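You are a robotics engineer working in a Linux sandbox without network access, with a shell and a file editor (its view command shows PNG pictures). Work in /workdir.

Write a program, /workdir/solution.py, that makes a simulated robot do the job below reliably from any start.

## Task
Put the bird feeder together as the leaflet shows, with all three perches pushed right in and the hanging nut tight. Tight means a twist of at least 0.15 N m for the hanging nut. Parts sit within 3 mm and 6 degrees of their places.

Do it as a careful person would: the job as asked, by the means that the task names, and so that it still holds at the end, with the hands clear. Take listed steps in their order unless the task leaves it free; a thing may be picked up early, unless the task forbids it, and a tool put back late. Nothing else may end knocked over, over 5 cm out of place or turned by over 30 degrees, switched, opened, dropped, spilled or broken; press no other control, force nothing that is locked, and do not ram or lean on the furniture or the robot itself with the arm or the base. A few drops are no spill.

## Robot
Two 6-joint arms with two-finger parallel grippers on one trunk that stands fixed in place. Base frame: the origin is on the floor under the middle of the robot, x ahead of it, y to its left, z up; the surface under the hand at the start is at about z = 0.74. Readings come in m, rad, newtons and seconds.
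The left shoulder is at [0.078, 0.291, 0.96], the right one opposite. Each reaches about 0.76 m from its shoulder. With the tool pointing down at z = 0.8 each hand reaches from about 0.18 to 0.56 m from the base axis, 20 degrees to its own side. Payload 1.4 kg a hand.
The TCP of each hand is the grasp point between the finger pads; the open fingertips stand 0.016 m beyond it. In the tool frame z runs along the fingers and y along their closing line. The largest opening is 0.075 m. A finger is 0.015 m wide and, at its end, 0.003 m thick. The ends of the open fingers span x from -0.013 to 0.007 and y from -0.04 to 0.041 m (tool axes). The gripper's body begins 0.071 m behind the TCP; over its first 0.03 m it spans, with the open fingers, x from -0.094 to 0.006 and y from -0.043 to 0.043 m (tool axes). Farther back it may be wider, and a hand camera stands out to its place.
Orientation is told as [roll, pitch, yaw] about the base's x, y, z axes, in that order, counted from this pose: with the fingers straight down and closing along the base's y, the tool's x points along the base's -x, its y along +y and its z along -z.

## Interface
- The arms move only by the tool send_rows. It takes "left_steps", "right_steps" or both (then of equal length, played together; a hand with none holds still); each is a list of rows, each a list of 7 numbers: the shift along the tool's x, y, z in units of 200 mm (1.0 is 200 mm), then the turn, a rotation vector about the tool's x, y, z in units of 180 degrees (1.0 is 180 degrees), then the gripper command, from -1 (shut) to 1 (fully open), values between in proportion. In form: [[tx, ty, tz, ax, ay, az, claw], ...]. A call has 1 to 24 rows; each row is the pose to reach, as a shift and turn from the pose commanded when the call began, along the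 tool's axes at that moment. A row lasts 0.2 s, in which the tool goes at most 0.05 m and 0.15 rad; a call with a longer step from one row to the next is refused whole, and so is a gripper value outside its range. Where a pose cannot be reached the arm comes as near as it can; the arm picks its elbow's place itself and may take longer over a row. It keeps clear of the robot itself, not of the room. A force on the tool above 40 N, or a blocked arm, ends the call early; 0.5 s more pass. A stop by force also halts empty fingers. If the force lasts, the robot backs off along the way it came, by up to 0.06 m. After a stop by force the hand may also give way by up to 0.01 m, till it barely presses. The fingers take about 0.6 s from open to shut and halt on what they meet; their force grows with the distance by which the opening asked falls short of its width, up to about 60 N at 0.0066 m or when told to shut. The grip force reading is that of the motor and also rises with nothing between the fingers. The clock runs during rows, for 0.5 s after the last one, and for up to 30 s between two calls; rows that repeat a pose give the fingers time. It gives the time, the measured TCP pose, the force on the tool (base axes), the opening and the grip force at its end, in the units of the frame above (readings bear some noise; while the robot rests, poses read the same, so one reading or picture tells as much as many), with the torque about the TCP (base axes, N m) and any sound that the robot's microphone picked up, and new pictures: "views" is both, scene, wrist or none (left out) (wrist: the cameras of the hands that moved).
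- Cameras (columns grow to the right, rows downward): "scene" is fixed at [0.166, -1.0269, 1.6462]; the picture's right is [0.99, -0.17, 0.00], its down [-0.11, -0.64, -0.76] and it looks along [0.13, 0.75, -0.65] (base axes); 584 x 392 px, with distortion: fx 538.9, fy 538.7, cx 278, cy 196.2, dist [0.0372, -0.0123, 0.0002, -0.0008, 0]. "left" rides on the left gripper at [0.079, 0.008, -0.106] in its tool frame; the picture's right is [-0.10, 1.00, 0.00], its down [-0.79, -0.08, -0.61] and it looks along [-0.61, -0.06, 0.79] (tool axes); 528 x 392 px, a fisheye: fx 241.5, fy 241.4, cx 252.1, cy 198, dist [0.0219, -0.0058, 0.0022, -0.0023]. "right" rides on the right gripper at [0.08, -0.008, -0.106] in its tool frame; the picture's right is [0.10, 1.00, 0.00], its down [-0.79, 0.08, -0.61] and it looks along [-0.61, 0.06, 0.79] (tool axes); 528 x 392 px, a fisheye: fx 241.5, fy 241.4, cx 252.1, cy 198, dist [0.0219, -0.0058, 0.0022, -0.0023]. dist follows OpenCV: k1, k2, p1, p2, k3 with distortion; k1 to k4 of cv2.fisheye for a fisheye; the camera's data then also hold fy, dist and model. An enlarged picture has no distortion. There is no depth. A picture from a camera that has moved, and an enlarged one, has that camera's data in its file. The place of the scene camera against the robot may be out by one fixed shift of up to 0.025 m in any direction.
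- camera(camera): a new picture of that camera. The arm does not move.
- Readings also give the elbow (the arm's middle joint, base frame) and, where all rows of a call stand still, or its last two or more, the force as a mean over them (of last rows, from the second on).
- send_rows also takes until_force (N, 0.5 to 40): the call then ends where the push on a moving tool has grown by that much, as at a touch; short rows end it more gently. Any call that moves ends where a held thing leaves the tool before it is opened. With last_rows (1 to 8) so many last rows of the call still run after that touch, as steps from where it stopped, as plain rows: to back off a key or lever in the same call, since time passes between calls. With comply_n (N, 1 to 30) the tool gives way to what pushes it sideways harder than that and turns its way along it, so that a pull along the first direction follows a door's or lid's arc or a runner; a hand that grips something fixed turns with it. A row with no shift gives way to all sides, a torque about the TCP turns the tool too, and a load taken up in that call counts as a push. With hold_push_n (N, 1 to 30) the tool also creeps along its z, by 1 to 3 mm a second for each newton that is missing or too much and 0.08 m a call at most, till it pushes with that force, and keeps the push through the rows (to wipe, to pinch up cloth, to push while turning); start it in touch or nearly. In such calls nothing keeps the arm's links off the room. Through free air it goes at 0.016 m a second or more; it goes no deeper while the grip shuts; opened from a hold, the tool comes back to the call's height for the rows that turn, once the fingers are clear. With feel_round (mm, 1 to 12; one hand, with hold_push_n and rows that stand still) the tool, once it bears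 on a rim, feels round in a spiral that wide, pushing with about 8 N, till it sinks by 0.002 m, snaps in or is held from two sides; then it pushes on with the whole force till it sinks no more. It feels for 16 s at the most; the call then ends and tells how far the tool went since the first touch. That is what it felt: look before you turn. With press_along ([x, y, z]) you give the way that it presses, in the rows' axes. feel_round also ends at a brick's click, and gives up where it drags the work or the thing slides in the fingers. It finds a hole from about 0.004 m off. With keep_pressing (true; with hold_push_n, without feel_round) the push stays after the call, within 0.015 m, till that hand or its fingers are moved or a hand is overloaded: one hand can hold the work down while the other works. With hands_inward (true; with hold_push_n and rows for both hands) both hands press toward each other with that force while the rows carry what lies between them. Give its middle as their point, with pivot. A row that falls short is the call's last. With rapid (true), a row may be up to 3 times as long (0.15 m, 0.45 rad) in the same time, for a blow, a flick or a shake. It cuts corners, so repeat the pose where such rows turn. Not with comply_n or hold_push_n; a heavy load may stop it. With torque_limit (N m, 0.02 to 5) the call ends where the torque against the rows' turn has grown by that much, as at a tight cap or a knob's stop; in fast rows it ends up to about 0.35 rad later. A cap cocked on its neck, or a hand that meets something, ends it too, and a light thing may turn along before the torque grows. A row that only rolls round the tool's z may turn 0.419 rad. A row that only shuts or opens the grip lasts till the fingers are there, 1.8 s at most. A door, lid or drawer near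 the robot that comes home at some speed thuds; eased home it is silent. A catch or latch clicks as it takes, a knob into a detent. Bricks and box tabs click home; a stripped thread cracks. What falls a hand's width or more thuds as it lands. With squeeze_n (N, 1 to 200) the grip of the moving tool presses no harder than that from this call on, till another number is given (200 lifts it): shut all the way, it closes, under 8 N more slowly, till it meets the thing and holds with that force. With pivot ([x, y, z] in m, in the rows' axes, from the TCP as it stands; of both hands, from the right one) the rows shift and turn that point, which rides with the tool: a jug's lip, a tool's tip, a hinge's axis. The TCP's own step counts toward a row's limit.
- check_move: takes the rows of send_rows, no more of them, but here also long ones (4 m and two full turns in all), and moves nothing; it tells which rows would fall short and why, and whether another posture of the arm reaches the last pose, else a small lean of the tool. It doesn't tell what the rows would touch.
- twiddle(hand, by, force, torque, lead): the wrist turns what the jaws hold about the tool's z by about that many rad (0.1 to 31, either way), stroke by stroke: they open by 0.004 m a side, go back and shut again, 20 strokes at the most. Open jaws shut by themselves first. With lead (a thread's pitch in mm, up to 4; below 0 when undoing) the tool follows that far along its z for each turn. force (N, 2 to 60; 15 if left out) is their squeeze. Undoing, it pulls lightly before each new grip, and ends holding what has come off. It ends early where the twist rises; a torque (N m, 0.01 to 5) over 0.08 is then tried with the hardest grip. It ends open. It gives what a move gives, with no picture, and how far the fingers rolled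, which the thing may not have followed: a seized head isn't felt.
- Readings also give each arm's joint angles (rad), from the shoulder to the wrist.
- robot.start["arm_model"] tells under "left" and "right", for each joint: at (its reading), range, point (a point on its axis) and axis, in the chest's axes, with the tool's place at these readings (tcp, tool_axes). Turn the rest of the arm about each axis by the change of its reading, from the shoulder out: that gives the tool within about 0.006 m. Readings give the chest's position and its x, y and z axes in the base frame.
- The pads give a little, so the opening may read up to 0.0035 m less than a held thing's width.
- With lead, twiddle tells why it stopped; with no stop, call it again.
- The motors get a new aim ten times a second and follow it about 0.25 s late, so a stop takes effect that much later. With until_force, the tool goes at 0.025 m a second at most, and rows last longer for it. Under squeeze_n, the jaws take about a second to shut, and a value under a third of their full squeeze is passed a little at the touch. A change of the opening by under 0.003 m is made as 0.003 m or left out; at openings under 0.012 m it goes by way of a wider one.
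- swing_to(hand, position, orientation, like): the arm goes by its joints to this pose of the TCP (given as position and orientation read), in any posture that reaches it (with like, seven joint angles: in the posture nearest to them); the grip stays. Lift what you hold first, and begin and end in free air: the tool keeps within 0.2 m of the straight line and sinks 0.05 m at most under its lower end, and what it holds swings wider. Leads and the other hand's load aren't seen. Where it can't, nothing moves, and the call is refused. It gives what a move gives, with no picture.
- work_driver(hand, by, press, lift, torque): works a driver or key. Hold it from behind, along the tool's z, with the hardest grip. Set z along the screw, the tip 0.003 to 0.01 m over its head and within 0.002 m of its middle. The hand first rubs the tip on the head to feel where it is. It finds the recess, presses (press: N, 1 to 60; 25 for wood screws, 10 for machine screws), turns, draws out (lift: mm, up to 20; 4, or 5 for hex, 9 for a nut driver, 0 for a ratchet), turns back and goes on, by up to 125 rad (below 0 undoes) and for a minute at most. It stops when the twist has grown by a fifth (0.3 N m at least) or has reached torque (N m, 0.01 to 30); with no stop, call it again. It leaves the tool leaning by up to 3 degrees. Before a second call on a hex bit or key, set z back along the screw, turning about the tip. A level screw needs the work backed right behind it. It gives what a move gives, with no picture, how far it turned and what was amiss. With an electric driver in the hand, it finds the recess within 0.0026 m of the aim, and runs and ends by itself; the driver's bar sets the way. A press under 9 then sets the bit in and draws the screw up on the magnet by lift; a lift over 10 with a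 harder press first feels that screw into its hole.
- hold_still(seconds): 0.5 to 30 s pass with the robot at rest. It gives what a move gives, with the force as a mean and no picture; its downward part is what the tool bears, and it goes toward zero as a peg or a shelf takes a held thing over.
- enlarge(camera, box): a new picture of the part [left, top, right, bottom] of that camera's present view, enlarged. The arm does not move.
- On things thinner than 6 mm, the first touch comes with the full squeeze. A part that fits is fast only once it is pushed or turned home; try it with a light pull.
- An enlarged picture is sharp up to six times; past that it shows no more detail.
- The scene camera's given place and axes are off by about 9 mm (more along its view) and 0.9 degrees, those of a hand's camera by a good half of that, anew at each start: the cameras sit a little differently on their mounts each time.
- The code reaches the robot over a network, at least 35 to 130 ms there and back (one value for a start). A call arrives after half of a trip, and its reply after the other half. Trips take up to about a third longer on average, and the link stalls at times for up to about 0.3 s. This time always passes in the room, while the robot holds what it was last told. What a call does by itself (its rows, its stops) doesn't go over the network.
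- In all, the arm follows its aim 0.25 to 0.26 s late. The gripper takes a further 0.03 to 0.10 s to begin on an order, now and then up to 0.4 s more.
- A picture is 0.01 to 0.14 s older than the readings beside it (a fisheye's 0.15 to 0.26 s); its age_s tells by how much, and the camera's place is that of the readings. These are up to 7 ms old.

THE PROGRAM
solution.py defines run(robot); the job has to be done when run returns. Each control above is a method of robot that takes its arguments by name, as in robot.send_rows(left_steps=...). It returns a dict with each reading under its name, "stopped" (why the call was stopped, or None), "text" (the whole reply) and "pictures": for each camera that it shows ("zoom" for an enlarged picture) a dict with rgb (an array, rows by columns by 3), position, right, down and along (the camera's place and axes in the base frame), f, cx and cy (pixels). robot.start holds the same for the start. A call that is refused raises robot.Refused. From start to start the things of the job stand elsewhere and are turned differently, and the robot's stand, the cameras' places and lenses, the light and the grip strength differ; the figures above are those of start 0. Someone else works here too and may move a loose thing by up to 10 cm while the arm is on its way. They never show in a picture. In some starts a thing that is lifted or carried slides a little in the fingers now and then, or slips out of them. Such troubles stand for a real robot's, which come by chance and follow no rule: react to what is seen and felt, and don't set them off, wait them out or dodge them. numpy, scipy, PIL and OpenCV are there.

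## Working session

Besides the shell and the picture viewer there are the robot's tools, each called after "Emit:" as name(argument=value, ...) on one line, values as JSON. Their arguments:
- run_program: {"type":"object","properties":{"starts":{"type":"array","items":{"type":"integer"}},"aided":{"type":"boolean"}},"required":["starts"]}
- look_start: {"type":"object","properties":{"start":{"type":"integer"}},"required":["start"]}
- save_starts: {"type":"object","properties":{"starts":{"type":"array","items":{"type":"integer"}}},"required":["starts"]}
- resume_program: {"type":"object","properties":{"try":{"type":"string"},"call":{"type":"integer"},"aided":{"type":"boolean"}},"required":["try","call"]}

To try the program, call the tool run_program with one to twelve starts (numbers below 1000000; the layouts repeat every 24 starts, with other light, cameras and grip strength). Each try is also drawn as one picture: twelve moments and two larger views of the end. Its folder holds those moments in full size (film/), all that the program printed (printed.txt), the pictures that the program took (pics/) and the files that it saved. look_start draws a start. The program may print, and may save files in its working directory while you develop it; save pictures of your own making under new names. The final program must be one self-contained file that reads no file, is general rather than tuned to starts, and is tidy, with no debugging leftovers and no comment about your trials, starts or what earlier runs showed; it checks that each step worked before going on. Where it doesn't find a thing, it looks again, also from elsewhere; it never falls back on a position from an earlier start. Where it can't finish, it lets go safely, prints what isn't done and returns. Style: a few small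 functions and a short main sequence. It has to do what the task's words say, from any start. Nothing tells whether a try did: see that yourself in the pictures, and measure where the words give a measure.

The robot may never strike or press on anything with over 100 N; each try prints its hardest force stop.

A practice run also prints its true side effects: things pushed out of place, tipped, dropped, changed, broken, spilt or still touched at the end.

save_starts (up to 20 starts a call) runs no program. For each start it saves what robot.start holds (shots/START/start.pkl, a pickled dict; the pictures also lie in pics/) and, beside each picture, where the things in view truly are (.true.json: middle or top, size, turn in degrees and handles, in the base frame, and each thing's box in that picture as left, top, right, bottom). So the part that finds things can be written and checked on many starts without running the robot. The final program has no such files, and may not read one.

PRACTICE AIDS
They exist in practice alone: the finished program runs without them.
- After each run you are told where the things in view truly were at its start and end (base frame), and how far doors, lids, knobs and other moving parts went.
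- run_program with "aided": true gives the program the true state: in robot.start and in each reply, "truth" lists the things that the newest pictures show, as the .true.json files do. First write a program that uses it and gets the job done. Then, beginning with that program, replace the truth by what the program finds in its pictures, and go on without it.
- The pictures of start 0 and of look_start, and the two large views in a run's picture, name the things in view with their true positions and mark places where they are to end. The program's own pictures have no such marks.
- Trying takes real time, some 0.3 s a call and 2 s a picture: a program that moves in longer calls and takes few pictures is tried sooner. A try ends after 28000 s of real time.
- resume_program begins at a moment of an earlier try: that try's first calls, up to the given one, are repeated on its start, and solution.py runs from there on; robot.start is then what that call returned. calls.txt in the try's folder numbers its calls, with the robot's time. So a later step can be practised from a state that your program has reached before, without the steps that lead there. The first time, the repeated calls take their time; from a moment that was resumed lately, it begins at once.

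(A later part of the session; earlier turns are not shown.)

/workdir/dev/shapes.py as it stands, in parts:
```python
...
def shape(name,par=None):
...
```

View /workdir/pics/ends105.png

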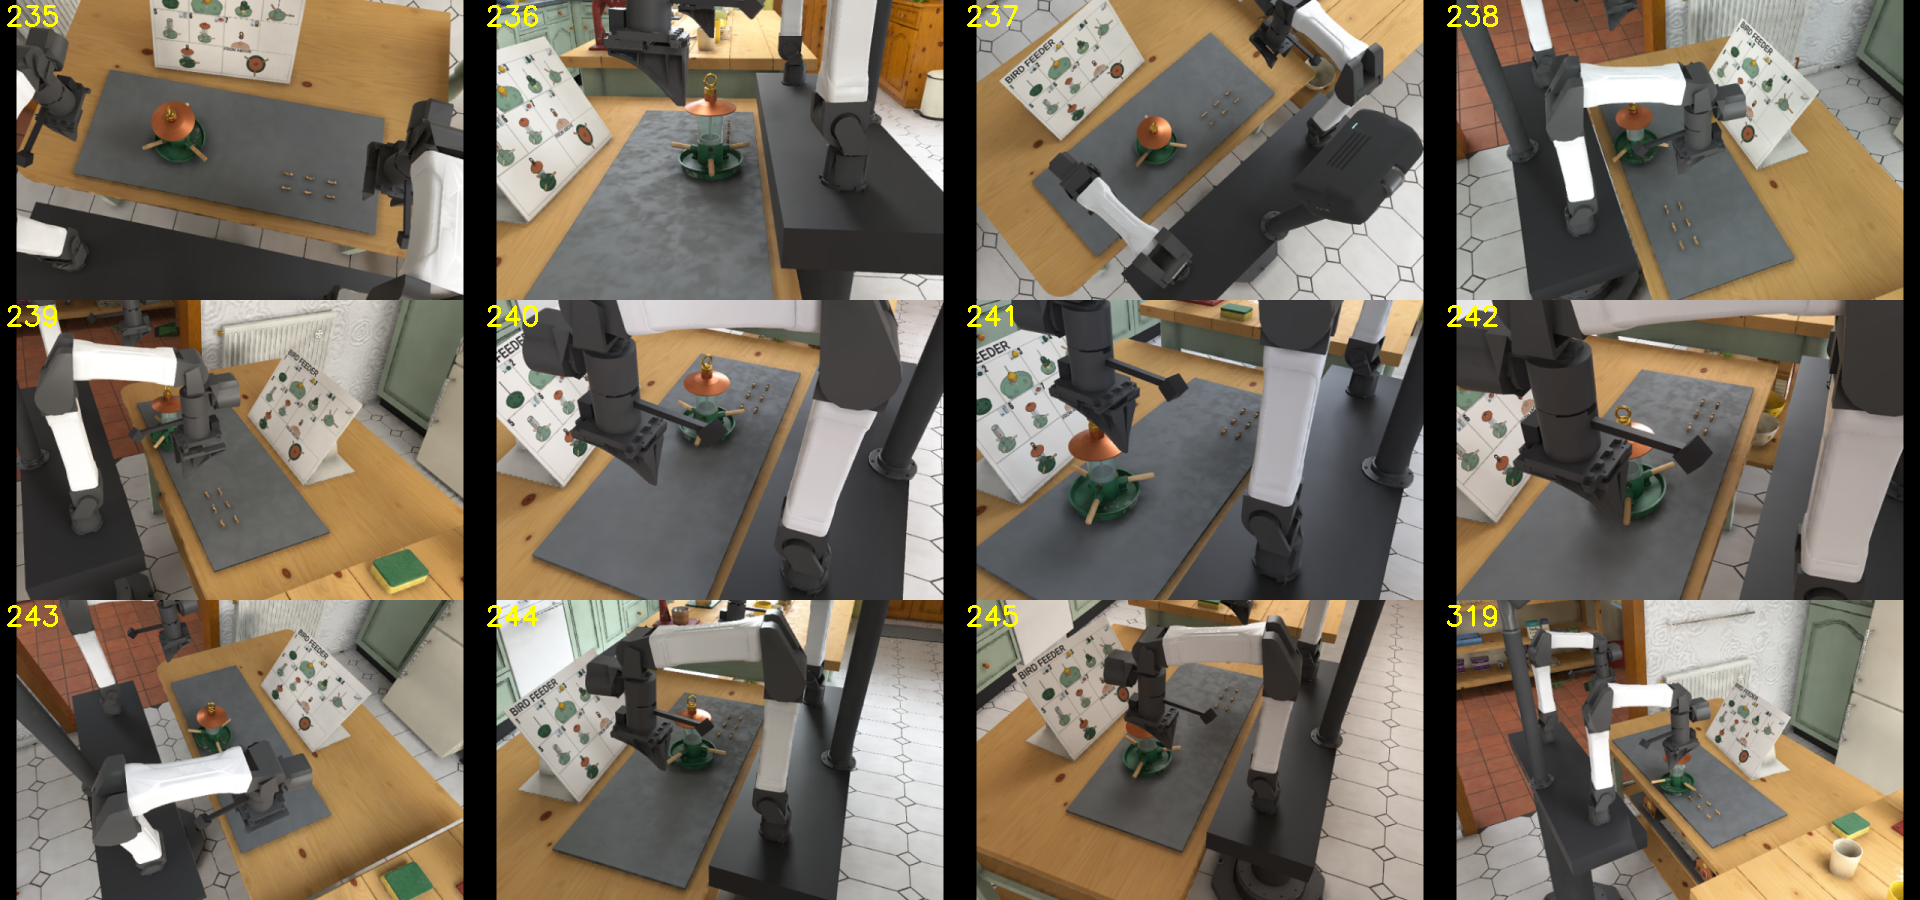

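Emit:
run_program(starts=[246,248,249,250,251,252,253,254,255,256,257,258])

```text
start 246: the program ran to its end; ended at 1194 s after 699 calls; force stops 0; side effects: none; picture: runs/106_start246/film.png
truly, at the start (base frame, m): feeder dish middle [0.339, -0.093, 0.84], turned 172.0 degrees; seed cone middle [0.291, 0.03, 0.762], turned 116.0 degrees; port collar middle [0.44, 0.382, 0.778], turned -85.0 degrees; perch middle [0.373, -0.197, 0.763], turned -89.0 degrees; perch middle [0.374, -0.257, 0.763], turned -89.0 degrees; perch middle [0.375, -0.317, 0.763], turned -89.0 degrees; seed tube middle [0.503, 0.249, 0.791], turned 160.0 degrees; feeder roof middle [0.549, -0.188, 0.765], turned -8.0 degrees; hanging nut middle [0.454, -0.334, 0.758], turned 55.0 degrees; bird feeder parts board middle [0.439, -0.026, 0.751], turned -89.0 degrees; bird feeder leaflet middle [0.768, -0.117, 0.873], turned -89.0 degrees
truly, at the end (base frame, m): feeder dish middle [0.381, -0.076, 0.84], turned -28.0 degrees; port collar middle [0.377, -0.069, 0.792], turned -148.0 degrees; perch middle [0.449, -0.075, 0.785], turned 90.0 degrees; perch middle [0.35, -0.136, 0.785], turned -27.0 degrees; perch middle [0.346, -0.02, 0.785], turned -146.0 degrees; seed tube middle [0.381, -0.076, 0.855], turned 42.0 degrees; feeder roof middle [0.381, -0.077, 0.905], turned -46.0 degrees; hanging nut middle [0.381, -0.076, 0.943], turned 31.0 degrees; bird feeder parts board middle [0.439, -0.026, 0.751], turned -89.0 degrees

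start 248: the program ran to its end; ended at 1288 s after 831 calls; force stops 0; side effects: none; picture: runs/106_start248/film.png
truly, at the start (base frame, m): feeder dish middle [0.407, -0.002, 0.84], turned -90.0 degrees; seed cone middle [0.361, 0.169, 0.762], turned 133.0 degrees; port collar middle [0.289, 0.284, 0.778], turned 103.0 degrees; perch middle [0.319, -0.173, 0.763], turned -90.0 degrees; perch middle [0.32, -0.233, 0.763], turned -90.0 degrees; perch middle [0.32, -0.293, 0.763], turned -90.0 degrees; seed tube middle [0.474, 0.31, 0.791], turned 110.0 degrees; feeder roof middle [0.245, 0.015, 0.765], turned -120.0 degrees; hanging nut middle [0.525, -0.381, 0.758], turned 7.0 degrees; bird feeder parts board middle [0.387, -0.002, 0.751], turned -90.0 degrees; bird feeder leaflet middle [0.709, 0.048, 0.873], turned -95.0 degrees
truly, at the end (base frame, m): feeder dish middle [0.427, 0.098, 0.84], turned -9.0 degrees; port collar middle [0.425, 0.09, 0.792], turned -9.0 degrees; perch middle [0.417, 0.032, 0.785], turned -9.0 degrees; perch middle [0.489, 0.122, 0.785], turned 107.0 degrees; perch middle [0.374, 0.14, 0.785], turned -127.0 degrees; seed tube middle [0.427, 0.098, 0.855], turned 11.0 degrees; feeder roof middle [0.427, 0.098, 0.905], turned -81.0 degrees; hanging nut middle [0.427, 0.098, 0.943], turned 57.0 degrees; sponge middle [0.535, -0.655, 0.896]; bird feeder parts board middle [0.387, -0.002, 0.751], turned -90.0 degrees; coffee bean beaker middle [0.39, -0.75, 0.92], turned 90.0 degrees
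trouble: the perch does not go in

start 249: the program ran to its end; ended at 1268 s after 717 calls; force stops 0; side effects: none; picture: runs/106_start249/film.png
truly, at the start (base frame, m): feeder dish middle [0.296, 0.043, 0.84], turned 131.0 degrees; seed cone middle [0.241, 0.199, 0.762], turned -175.0 degrees; port collar middle [0.27, 0.307, 0.778], turned 85.0 degrees; perch middle [0.308, -0.151, 0.763], turned -90.0 degrees; perch middle [0.309, -0.211, 0.763], turned -90.0 degrees; perch middle [0.309, -0.271, 0.763], turned -90.0 degrees; seed tube middle [0.372, 0.2, 0.791], turned -163.0 degrees; feeder roof middle [0.461, -0.164, 0.765], turned -109.0 degrees; hanging nut middle [0.42, -0.306, 0.758], turned -112.0 degrees; bird feeder parts board middle [0.376, 0.019, 0.751], turned -90.0 degrees
truly, at the end (base frame, m): feeder dish middle [0.313, -0.01, 0.84], turned -106.0 degrees; seed cone middle [0.312, -0.01, 0.776], turned -151.0 degrees; port collar middle [0.315, -0.019, 0.792], turned 14.0 degrees; perch middle [0.361, 0.036, 0.785], turned 132.0 degrees; perch middle [0.33, -0.075, 0.785], turned 19.0 degrees; perch middle [0.248, 0.007, 0.785], turned -101.0 degrees; seed tube middle [0.313, -0.01, 0.855], turned 120.0 degrees; feeder roof middle [0.312, -0.011, 0.905], turned -127.0 degrees; hanging nut middle [0.313, -0.01, 0.943], turned 136.0 degrees; bird feeder parts board middle [0.376, 0.019, 0.751], turned -90.0 degrees; sponge middle [0.535, -0.655, 0.896]; coffee bean beaker middle [0.39, -0.75, 0.92], turned 90.0 degrees

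start 250: the program ran to its end; ended at 1187 s after 699 calls; force stops 0; side effects: none; picture: runs/106_start250/film.png
truly, at the start (base frame, m): feeder dish middle [0.296, -0.017, 0.84], turned -62.0 degrees; seed cone middle [0.309, 0.268, 0.762], turned -158.0 degrees; port collar middle [0.485, 0.246, 0.778], turned -96.0 degrees; perch middle [0.325, -0.212, 0.763], turned -90.0 degrees; perch middle [0.325, -0.272, 0.763], turned -90.0 degrees; perch middle [0.325, -0.332, 0.763], turned -90.0 degrees; seed tube middle [0.472, 0.077, 0.791], turned 94.0 degrees; feeder roof middle [0.468, -0.202, 0.765], turned -17.0 degrees; hanging nut middle [0.437, -0.437, 0.758], turned 173.0 degrees; bird feeder parts board middle [0.395, -0.042, 0.751], turned -90.0 degrees
truly, at the end (base frame, m): feeder dish middle [0.314, -0.011, 0.84], turned -28.0 degrees; seed cone middle [0.314, -0.011, 0.776], turned -28.0 degrees; port collar middle [0.323, -0.01, 0.792], turned 92.0 degrees; perch middle [0.28, 0.047, 0.785], turned -147.0 degrees; perch middle [0.382, -0.008, 0.785], turned 92.0 degrees; perch middle [0.282, -0.069, 0.785], turned -30.0 degrees; seed tube middle [0.315, -0.01, 0.855], turned 95.0 degrees; feeder roof middle [0.314, -0.01, 0.905], turned -18.0 degrees; hanging nut middle [0.314, -0.011, 0.943], turned 122.0 degrees; bird feeder parts board middle [0.395, -0.042, 0.751], turned -90.0 degrees

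start 251: the program ran to its end; ended at 1232 s after 742 calls; force stops 0; side effects: none; picture: runs/106_start251/film.png
truly, at the start (base frame, m): feeder dish middle [0.409, 0.097, 0.84], turned -91.0 degrees; seed cone middle [0.21, 0.181, 0.759], turned 5.0 degrees; port collar middle [0.51, 0.279, 0.778], turned -123.0 degrees; perch middle [0.317, -0.071, 0.763], turned -91.0 degrees; perch middle [0.316, -0.131, 0.763], turned -91.0 degrees; perch middle [0.314, -0.191, 0.763], turned -91.0 degrees; seed tube middle [0.343, 0.455, 0.791], turned 146.0 degrees; feeder roof middle [0.249, 0.023, 0.765], turned -107.0 degrees; hanging nut middle [0.462, -0.238, 0.758], turned 164.0 degrees; bird feeder parts board middle [0.389, 0.098, 0.751], turned -91.0 degrees; bird feeder leaflet middle [0.698, 0.038, 0.873], turned -95.0 degrees
truly, at the end (base frame, m): feeder dish middle [0.386, 0.157, 0.84], turned -142.0 degrees; port collar middle [0.395, 0.159, 0.792], turned 98.0 degrees; perch middle [0.453, 0.168, 0.785], turned 97.0 degrees; perch middle [0.345, 0.211, 0.785], turned -143.0 degrees; perch middle [0.362, 0.095, 0.785], turned -25.0 degrees; seed tube middle [0.386, 0.158, 0.855], turned 34.0 degrees; feeder roof middle [0.386, 0.157, 0.905], turned -59.0 degrees; hanging nut middle [0.386, 0.157, 0.943], turned 69.0 degrees; coffee bean beaker middle [0.39, -0.65, 0.92], turned 90.0 degrees; sponge middle [0.535, -0.555, 0.896]; bird feeder parts board middle [0.389, 0.098, 0.751], turned -91.0 degrees
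trouble: the collar is not as it was

start 252: the program ran to its end; ended at 1409 s after 834 calls; force stops 0; side effects: none; picture: runs/106_start252/film.png
truly, at the start (base frame, m): feeder dish middle [0.385, 0.001, 0.84], turned 12.0 degrees; seed cone middle [0.211, -0.152, 0.76], turned -88.0 degrees; port collar middle [0.47, 0.154, 0.778], turned 164.0 degrees; perch middle [0.321, -0.215, 0.763], turned -90.0 degrees; perch middle [0.321, -0.275, 0.763], turned -90.0 degrees; perch middle [0.321, -0.335, 0.763], turned -90.0 degrees; seed tube middle [0.225, 0.007, 0.791], turned 72.0 degrees; feeder roof middle [0.493, -0.262, 0.765], turned 153.0 degrees; hanging nut middle [0.529, -0.416, 0.758], turned 57.0 degrees; bird feeder parts board middle [0.39, -0.045, 0.751], turned -90.0 degrees
truly, at the end (base frame, m): feeder dish middle [0.397, 0.186, 0.84], turned -98.0 degrees; port collar middle [0.399, 0.178, 0.792], turned 22.0 degrees; perch middle [0.33, 0.195, 0.785], turned -98.0 degrees; perch middle [0.437, 0.239, 0.785], turned 142.0 degrees; perch middle [0.421, 0.124, 0.785], turned 21.0 degrees; seed tube middle [0.396, 0.187, 0.855], turned 129.0 degrees; feeder roof middle [0.396, 0.186, 0.905], turned -129.0 degrees; hanging nut middle [0.397, 0.186, 0.943], turned 60.0 degrees; bird feeder parts board middle [0.39, -0.045, 0.751], turned -90.0 degrees; sponge middle [0.535, -0.705, 0.896]
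trouble: the dish slipped out
trouble: the roof slipped out

start 253: the program ran to its end; ended at 1482 s after 876 calls; force stops 0; side effects: none; picture: runs/106_start253/film.png
truly, at the start (base frame, m): feeder dish middle [0.483, -0.054, 0.84], turned 81.0 degrees; seed cone middle [0.358, 0.017, 0.762], turned 94.0 degrees; port collar middle [0.509, 0.14, 0.778], turned 49.0 degrees; perch middle [0.422, -0.223, 0.763], turned -90.0 degrees; perch middle [0.422, -0.283, 0.763], turned -90.0 degrees; perch middle [0.422, -0.343, 0.763], turned -90.0 degrees; seed tube middle [0.519, 0.337, 0.791], turned 134.0 degrees; feeder roof middle [0.654, -0.381, 0.765], turned 87.0 degrees; hanging nut middle [0.509, -0.455, 0.758], turned 135.0 degrees; bird feeder parts board middle [0.489, -0.052, 0.751], turned -90.0 degrees
truly, at the end (base frame, m): feeder dish middle [0.382, -0.081, 0.84], turned 155.0 degrees; seed cone middle [0.382, -0.081, 0.776], turned -160.0 degrees; port collar middle [0.374, -0.082, 0.792], turned -86.0 degrees; perch middle [0.42, -0.137, 0.785], turned 30.0 degrees; perch middle [0.315, -0.088, 0.785], turned -84.0 degrees; perch middle [0.411, -0.021, 0.785], turned 156.0 degrees; seed tube middle [0.383, -0.082, 0.855], turned -42.0 degrees; feeder roof middle [0.383, -0.082, 0.905], turned 108.0 degrees; hanging nut middle [0.382, -0.081, 0.943], turned 33.0 degrees; bird feeder parts board middle [0.489, -0.052, 0.751], turned -90.0 degrees
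trouble: missed the nut's eye

start 254: the program ran to its end; ended at 1395 s after 801 calls; force stops 0; side effects: none; picture: runs/106_start254/film.png
truly, at the start (base frame, m): feeder dish middle [0.511, 0.084, 0.84], turned 113.0 degrees; seed cone middle [0.372, 0.009, 0.762], turned -28.0 degrees; port collar middle [0.484, 0.428, 0.778], turned -168.0 degrees; perch middle [0.421, -0.115, 0.763], turned -90.0 degrees; perch middle [0.421, -0.175, 0.763], turned -90.0 degrees; perch middle [0.421, -0.235, 0.763], turned -90.0 degrees; seed tube middle [0.301, 0.114, 0.788], turned -61.0 degrees; feeder roof middle [0.524, -0.358, 0.765], turned -94.0 degrees; hanging nut middle [0.526, -0.254, 0.758], turned 15.0 degrees; bird feeder parts board middle [0.49, 0.055, 0.751], turned -90.0 degrees
truly, at the end (base frame, m): feeder dish middle [0.37, 0.007, 0.84], turned -112.0 degrees; port collar middle [0.362, 0.011, 0.792], turned -112.0 degrees; perch middle [0.423, 0.049, 0.785], turned 126.0 degrees; perch middle [0.308, 0.033, 0.785], turned -112.0 degrees; perch middle [0.379, -0.058, 0.785], turned 6.0 degrees; seed tube middle [0.371, 0.009, 0.855], turned -29.0 degrees; feeder roof middle [0.37, 0.008, 0.905], turned -72.0 degrees; hanging nut middle [0.37, 0.007, 0.943], turned 129.0 degrees; bird feeder parts board middle [0.49, 0.055, 0.751], turned -90.0 degrees; coffee bean beaker middle [0.49, -0.7, 0.92], turned 90.0 degrees; sponge middle [0.635, -0.605, 0.896]
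trouble: the collar slipped out

start 255: the program ran to its end; ended at 1270 s after 730 calls; force stops 0; side effects: none; picture: runs/106_start255/film.png
truly, at the start (base frame, m): feeder dish middle [0.308, 0.05, 0.84], turned -149.0 degrees; seed cone middle [0.349, 0.195, 0.762], turned 143.0 degrees; port collar middle [0.255, 0.396, 0.778], turned -104.0 degrees; perch middle [0.261, -0.15, 0.763], turned -90.0 degrees; perch middle [0.261, -0.21, 0.763], turned -90.0 degrees; perch middle [0.262, -0.27, 0.763], turned -90.0 degrees; seed tube middle [0.377, 0.405, 0.791], turned 144.0 degrees; feeder roof middle [0.38, -0.227, 0.765], turned -166.0 degrees; hanging nut middle [0.42, -0.37, 0.758], turned 162.0 degrees; bird feeder parts board middle [0.328, 0.02, 0.751], turned -90.0 degrees; bird feeder leaflet middle [0.653, -0.009, 0.873], turned -79.0 degrees
truly, at the end (base frame, m): feeder dish middle [0.308, 0.05, 0.84], turned -149.0 degrees; port collar middle [0.317, 0.051, 0.792], turned 90.0 degrees; perch middle [0.375, 0.051, 0.785], turned 91.0 degrees; perch middle [0.274, 0.108, 0.785], turned -150.0 degrees; perch middle [0.275, -0.007, 0.785], turned -27.0 degrees; seed tube middle [0.309, 0.051, 0.855], turned 25.0 degrees; feeder roof middle [0.309, 0.05, 0.905], turned -61.0 degrees; hanging nut middle [0.308, 0.05, 0.943], turned -170.0 degrees; sponge middle [0.485, -0.655, 0.896]; bird feeder parts board middle [0.328, 0.02, 0.751], turned -90.0 degrees; coffee bean beaker middle [0.34, -0.75, 0.92], turned 90.0 degrees
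trouble: the left arm did not get there
trouble: the left arm was stopped: stopped in row 1 (left hand): the held thing left the tool; the commanded pose is now the measured one

start 256: the program ran to its end; ended at 1399 s after 785 calls; force stops 0; side effects: none; picture: runs/106_start256/film.png
truly, at the start (base frame, m): feeder dish middle [0.252, 0.068, 0.84], turned -42.0 degrees; seed cone middle [0.245, 0.321, 0.762], turned 158.0 degrees; port collar middle [0.449, 0.221, 0.778], turned 99.0 degrees; perch middle [0.263, -0.094, 0.763], turned -90.0 degrees; perch middle [0.263, -0.154, 0.763], turned -90.0 degrees; perch middle [0.262, -0.214, 0.763], turned -90.0 degrees; seed tube middle [0.381, 0.419, 0.791], turned -155.0 degrees; feeder roof middle [0.447, -0.11, 0.765], turned 99.0 degrees; hanging nut middle [0.294, -0.253, 0.758], turned -88.0 degrees; bird feeder parts board middle [0.333, 0.076, 0.751], turned -90.0 degrees; bird feeder leaflet middle [0.645, 0.135, 0.873], turned -96.0 degrees
truly, at the end (base frame, m): feeder dish middle [0.381, 0.109, 0.84], turned 178.0 degrees; port collar middle [0.374, 0.106, 0.792], turned -62.0 degrees; perch middle [0.437, 0.073, 0.785], turned 53.0 degrees; perch middle [0.385, 0.177, 0.785], turned 177.0 degrees; perch middle [0.322, 0.079, 0.785], turned -65.0 degrees; seed tube middle [0.381, 0.11, 0.855], turned 129.0 degrees; feeder roof middle [0.381, 0.11, 0.905], turned -173.0 degrees; hanging nut middle [0.381, 0.109, 0.943], turned 44.0 degrees; sponge middle [0.485, -0.605, 0.896]; bird feeder parts board middle [0.333, 0.076, 0.751], turned -90.0 degrees; coffee bean beaker middle [0.34, -0.7, 0.92], turned 90.0 degrees; bird feeder leaflet middle [0.645,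 0.135, 0.873], turned -96.0 degrees
trouble: the tube is not as it was
trouble: the tube slipped out
trouble: the left arm was stopped: stopped in row 1 (left hand): the held thing left the tool; the commanded pose is now the measured one

start 257: the program ran to its end; ended at 1447 s after 832 calls; force stops 0; side effects: none; picture: runs/106_start257/film.png
truly, at the start (base frame, m): feeder dish middle [0.35, -0.005, 0.84], turned -22.0 degrees; seed cone middle [0.235, 0.237, 0.762], turned -47.0 degrees; port collar middle [0.376, 0.193, 0.778], turned -1.0 degrees; perch middle [0.271, -0.165, 0.763], turned -90.0 degrees; perch middle [0.271, -0.225, 0.763], turned -90.0 degrees; perch middle [0.271, -0.285, 0.763], turned -90.0 degrees; seed tube middle [0.312, 0.357, 0.791], turned 167.0 degrees; feeder roof middle [0.443, -0.196, 0.765], turned -132.0 degrees; hanging nut middle [0.373, -0.318, 0.758], turned 144.0 degrees; bird feeder parts board middle [0.34, 0.005, 0.751], turned -90.0 degrees; bird feeder leaflet middle [0.653, 0.018, 0.873], turned -87.0 degrees
truly, at the end (base frame, m): feeder dish middle [0.31, -0.02, 0.84], turned -124.0 degrees; port collar middle [0.317, -0.017, 0.792], turned 116.0 degrees; perch middle [0.254, 0.018, 0.785], turned -128.0 degrees; perch middle [0.37, 0.009, 0.785], turned 120.0 degrees; perch middle [0.305, -0.087, 0.785], turned -3.0 degrees; seed tube middle [0.31, -0.02, 0.855], turned 151.0 degrees; feeder roof middle [0.31, -0.02, 0.905], turned 72.0 degrees; hanging nut middle [0.31, -0.02, 0.943], turned -65.0 degrees; sponge middle [0.485, -0.655, 0.896]; bird feeder parts board middle [0.34, 0.005, 0.751], turned -90.0 degrees; coffee bean beaker middle [0.34, -0.75,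 0.92], turned 90.0 degrees
trouble: the left arm cannot bring the collar there
trouble: the roof slipped out
trouble: missed the nut's eye

start 258: the program ran to its end; ended at 1187 s after 701 calls; force stops 0; side effects: none; picture: runs/106_start258/film.png
truly, at the start (base frame, m): feeder dish middle [0.457, 0.011, 0.84], turned -89.0 degrees; seed cone middle [0.574, 0.124, 0.762], turned 51.0 degrees; port collar middle [0.551, 0.276, 0.778], turned -162.0 degrees; perch middle [0.371, -0.161, 0.763], turned -89.0 degrees; perch middle [0.372, -0.221, 0.763], turned -89.0 degrees; perch middle [0.373, -0.281, 0.763], turned -89.0 degrees; seed tube middle [0.44, 0.35, 0.791], turned 40.0 degrees; feeder roof middle [0.286, -0.011, 0.765], turned -144.0 degrees; hanging nut middle [0.448, -0.384, 0.758], turned 67.0 degrees; bird feeder parts board middle [0.437, 0.011, 0.751], turned -89.0 degrees
truly, at the end (base frame, m): feeder dish middle [0.442, 0.223, 0.84], turned -38.0 degrees; port collar middle [0.451, 0.223, 0.792], turned 82.0 degrees; perch middle [0.401, 0.171, 0.785], turned -40.0 degrees; perch middle [0.509, 0.216, 0.785], turned 84.0 degrees; perch middle [0.416, 0.286, 0.785], turned -156.0 degrees; seed tube middle [0.442, 0.224, 0.855], turned -93.0 degrees; feeder roof middle [0.442, 0.224, 0.905], turned -71.0 degrees; hanging nut middle [0.442, 0.223, 0.943], turned 93.0 degrees; bird feeder parts board middle [0.437, 0.011, 0.751], turned -89.0 degrees; sponge middle [0.585, -0.655, 0.896]; coffee bean beaker middle [0.44, -0.75, 0.92], turned 90.0 degrees
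trouble: the left arm was stopped: stopped in row 1 (left hand): the held thing left the tool; the commanded pose is now the measured one
```

```bash
cd /workdir; cmp solution.py keep/v4.py && cmp solution.py runs/106_start258/solution.py && cmp solution.py runs/105_start319/solution.py && echo "solution.py is the tested file"; python3 - <<'E'
import numpy as np,cv2,glob,collections
R={246:((.381,-.076,-28),[(.449,-.075),(.35,-.136),(.346,-.02)],[(.381,-.076),(.381,-.077),(.381,-.076)]),
248:((.427,.098,-9),[(.417,.032),(.489,.122),(.374,.14)],[(.427,.098)]*3),
249:((.313,-.01,-106),[(.361,.036),(.33,-.075),(.248,.007)],[(.313,-.01),(.312,-.011),(.313,-.01)]),
250:((.314,-.011,-28),[(.28,.047),(.382,-.008),(.282,-.069)],[(.315,-.01),(.314,-.01),(.314,-.011)]),
251:((.386,.157,-142),[(.453,.168),(.345,.211),(.362,.095)],[(.386,.158),(.386,.157),(.386,.157)]),
252:((.397,.186,-98),[(.33,.195),(.437,.239),(.421,.124)],[(.396,.187),(.396,.186),(.397,.186)]),
253:((.382,-.081,155),[(.42,-.137),(.315,-.088),(.411,-.021)],[(.383,-.082),(.383,-.082),(.382,-.081)]),
254:((.37,.007,-112),[(.423,.049),(.308,.033),(.379,-.058)],[(.371,.009),(.37,.008),(.37,.007)]),
255:((.308,.05,-149),[(.375,.051),(.274,.108),(.275,-.007)],[(.309,.051),(.309,.05),(.308,.05)]),
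256:((.381,.109,178),[(.437,.073),(.385,.177),(.322,.079)],[(.381,.11),(.381,.11),(.381,.109)]),
257:((.31,-.02,-124),[(.254,.018),(.37,.009),(.305,-.087)],[(.31,-.02)]*3),
258:((.442,.223,-38),[(.401,.171),(.509,.216),(.416,.286)],[(.442,.224),(.442,.224),(.442,.223)])}
for s,(d,P,S) in R.items():
    v=np.array(P)-d[:2]; r=1e3*np.hypot(*v.T); b=(np.degrees(np.arctan2(v[:,1],v[:,0]))+90-d[2]+60)%120-60
    print(s,'perch radius mm',r.round(1),'bearing off deg',b.round(1),'stack off mm',(1e3*np.hypot(*(np.array(S)-d[:2]).T)).round(1))
ims=[]
for d in sorted(glob.glob('runs/106_*')):
    im=cv2.imread(sorted(glob.glob(d+'/film/*.png'))[-1]); im=cv2.resize(im,(480,int(480*im.shape[0]/im.shape[1])),interpolation=cv2.INTER_AREA)
    cv2.putText(im,d[-3:],(5,25),0,.9,(0,255,255),2); ims.append(im)
h=min(i.shape[0] for i in ims)
cv2.imwrite('pics/ends106.png',np.vstack([np.hstack([i[:h] for i in ims[k:k+4]]) for k in (0,4,8)]))
C=collections.defaultdict(list)
for d in sorted(glob.glob('runs/10[56]_*')):
    for l in open(d+'/printed.txt'):
        if l.strip(): C[l.strip()[:70]].append(d[-3:])
for k,v in sorted(C.items()): print(len(v),k,v)
print('slips',sum(len(v) for k,v in C.items() if 'slipped' in k),'in',len({s for k,v in C.items() if 'slipped' in k for s in v}),'tries')
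E
grep -n "open(\|pickle\|imwrite\|/workdir\|truth\|TODO" solution.py | head; grep -n "^import\|^from\|print(" solution.py
```

```text
solution.py is the tested file
246 perch radius mm [68.  67.5 66. ] bearing off deg [-1.2  0.7  0. ] stack off mm [0. 1. 0.]
248 perch radius mm [66.8 66.5 67.6] bearing off deg [0.4 0.2 0.6] stack off mm [0. 0. 0.]
249 perch radius mm [66.5 67.2 67.2] bearing off deg [-0.2  0.7  1.3] stack off mm [0.  1.4 0. ]
250 perch radius mm [67.2 68.1 66.2] bearing off deg [-1.6  0.5 -0.9] stack off mm [1.4 1.  0. ]
251 perch radius mm [67.9 67.8 66.5] bearing off deg [ 1.3 -0.8  0.8] stack off mm [1. 0. 0.]
252 perch radius mm [67.6 66.4 66.5] bearing off deg [ 0.3  1.  -0.8] stack off mm [1.4 1.  0. ]
253 perch radius mm [67.7 67.4 66.6] bearing off deg [-0.8  1.  -0.8] stack off mm [1.4 1.4 0. ]
254 perch radius mm [67.6 67.2 65.6] bearing off deg [ 0.4 -0.8 -0.1] stack off mm [2.2 1.  0. ]
255 perch radius mm [67.  67.2 65.9] bearing off deg [-0.1 -0.6 -1.1] stack off mm [1.4 1.  0. ]
256 perch radius mm [66.6 68.1 66.2] bearing off deg [-0.7 -1.4 -1. ] stack off mm [1. 1. 0.]
257 perch radius mm [67.7 66.6 67.2] bearing off deg [-0.2 -0.2 -0.3] stack off mm [0. 0. 0.]
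258 perch radius mm [66.2 67.4 68.2] bearing off deg [-0.3  2.   0.4] stack off mm [1. 1. 0.]
1 trouble: a perch does not go right in ['235']
2 trouble: missed the nut's eye ['253', '257']
2 trouble: the collar is not as it was ['238', '251']
1 trouble: the collar slipped out ['254']
1 trouble: the dish slipped out ['252']
1 trouble: the dish was moved during the survey ['239']
1 trouble: the left arm cannot bring the collar there ['257']
1 trouble: the left arm did not get there ['255']
6 trouble: the left arm was stopped: stopped in row 1 (left hand): the h ['237', '245', '245', '255', '256', '258']
1 trouble: the nut does not get tight ['236']
1 trouble: the nut slipped out ['236']
1 trouble: the perch does not go in ['248']
1 trouble: the perch slipped out ['242']
1 trouble: the roof is not as it was ['244']
4 trouble: the roof slipped out ['241', '241', '252', '257']
2 trouble: the tube is not as it was ['242', '256']
2 trouble: the tube slipped out ['242', '256']
slips 10 in 7 tries
795:            if not is_open(nodes[a], nodes[b]):
1029:        def is_open(a, b):
1033:        if is_open(*ends):
2172:def lower_and_open(bench):
9:from contextlib import suppress
11:import cv2
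12:import numpy as np
13:from numpy import array, pi
14:from numpy.linalg import inv, solve
15:from scipy.linalg import block_diag
16:from scipy.sparse.csgraph import dijkstra
17:from scipy.spatial import ConvexHull
18:from scipy.spatial.distance import cdist
19:from scipy.spatial.transform import Rotation
1937:            print("not sure: the %s was felt to go home, but does not show there" % part.kind.name)
2206:            print("trouble:", why)
2229:        print("not done: %s (%s)" % (step.__name__.replace("_", " "), part.kind.name))
```

View /workdir/pics/ends106.png

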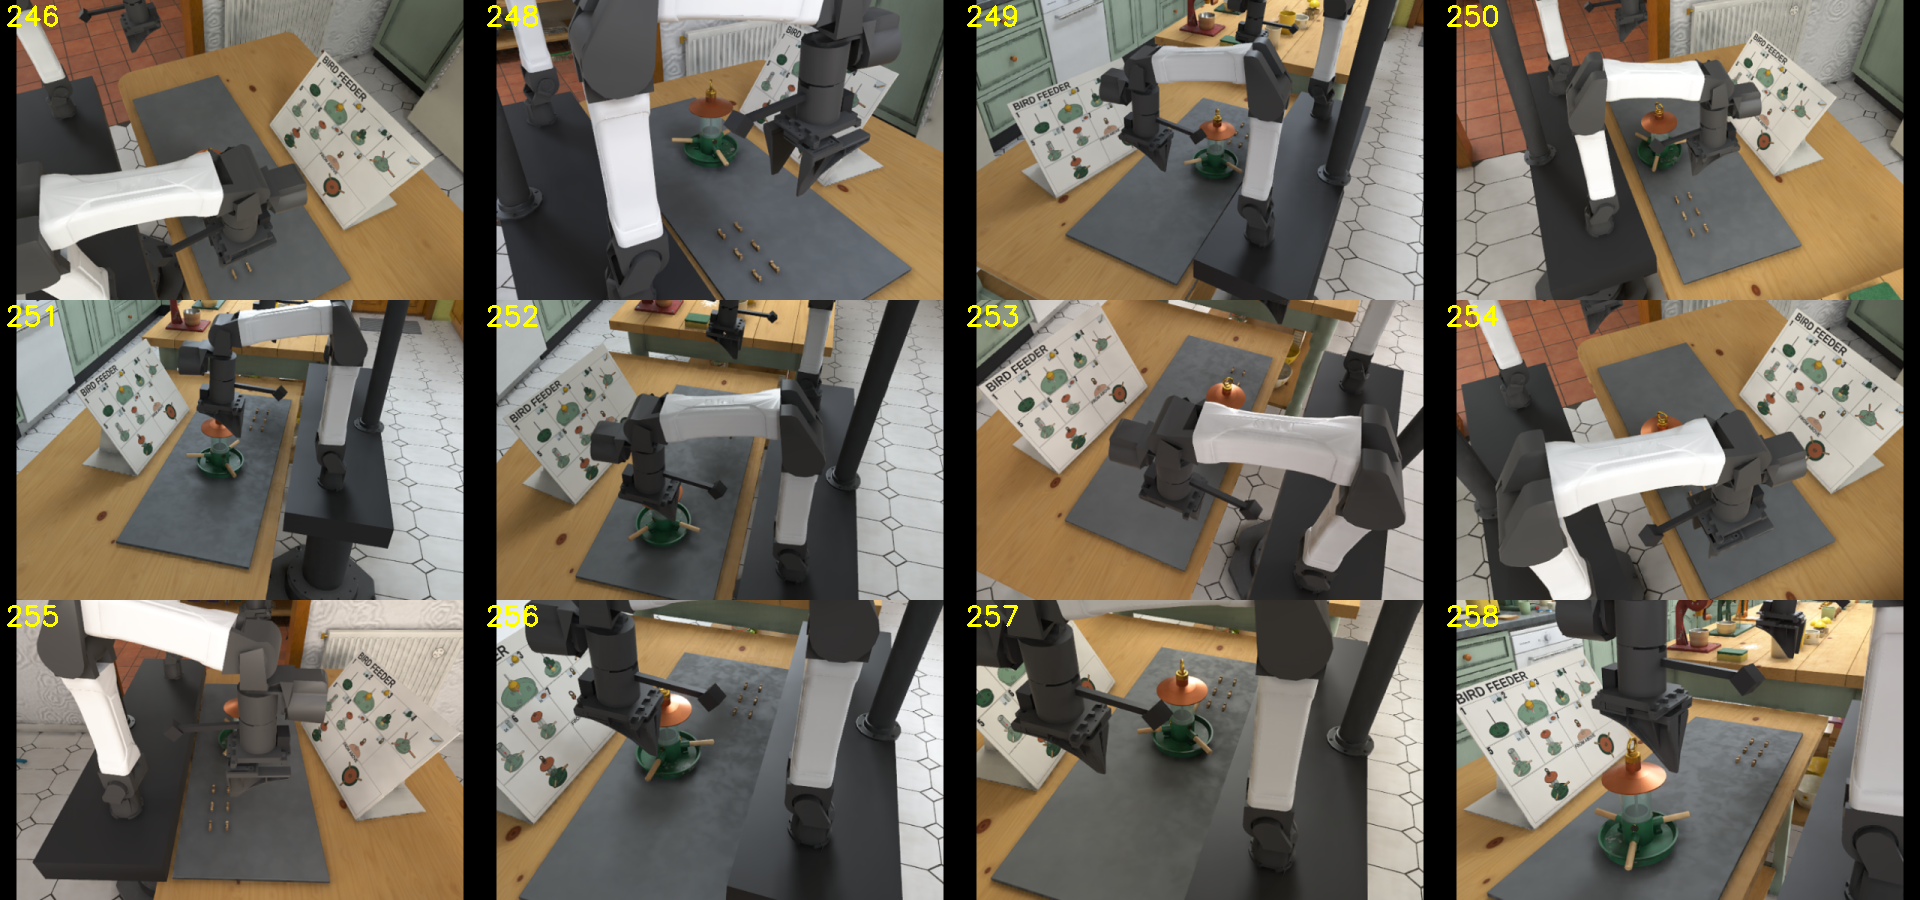

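```bash
cd /workdir && cmp solution.py keep/v4.py && echo same && python3 -m py_compile solution.py && echo compiles && wc -l solution.py && grep -nE "open\(|pickle|truth|imwrite|np\.load|np\.save|\.save\(" solution.py; grep -n "^import\|^from" solution.py
```

```text
same
compiles
2229 solution.py
795:            if not is_open(nodes[a], nodes[b]):
1029:        def is_open(a, b):
1033:        if is_open(*ends):
2172:def lower_and_open(bench):
9:from contextlib import suppress
11:import cv2
12:import numpy as np
13:from numpy import array, pi
14:from numpy.linalg import inv, solve
15:from scipy.linalg import block_diag
16:from scipy.sparse.csgraph import dijkstra
17:from scipy.spatial import ConvexHull
18:from scipy.spatial.distance import cdist
19:from scipy.spatial.transform import Rotation
```

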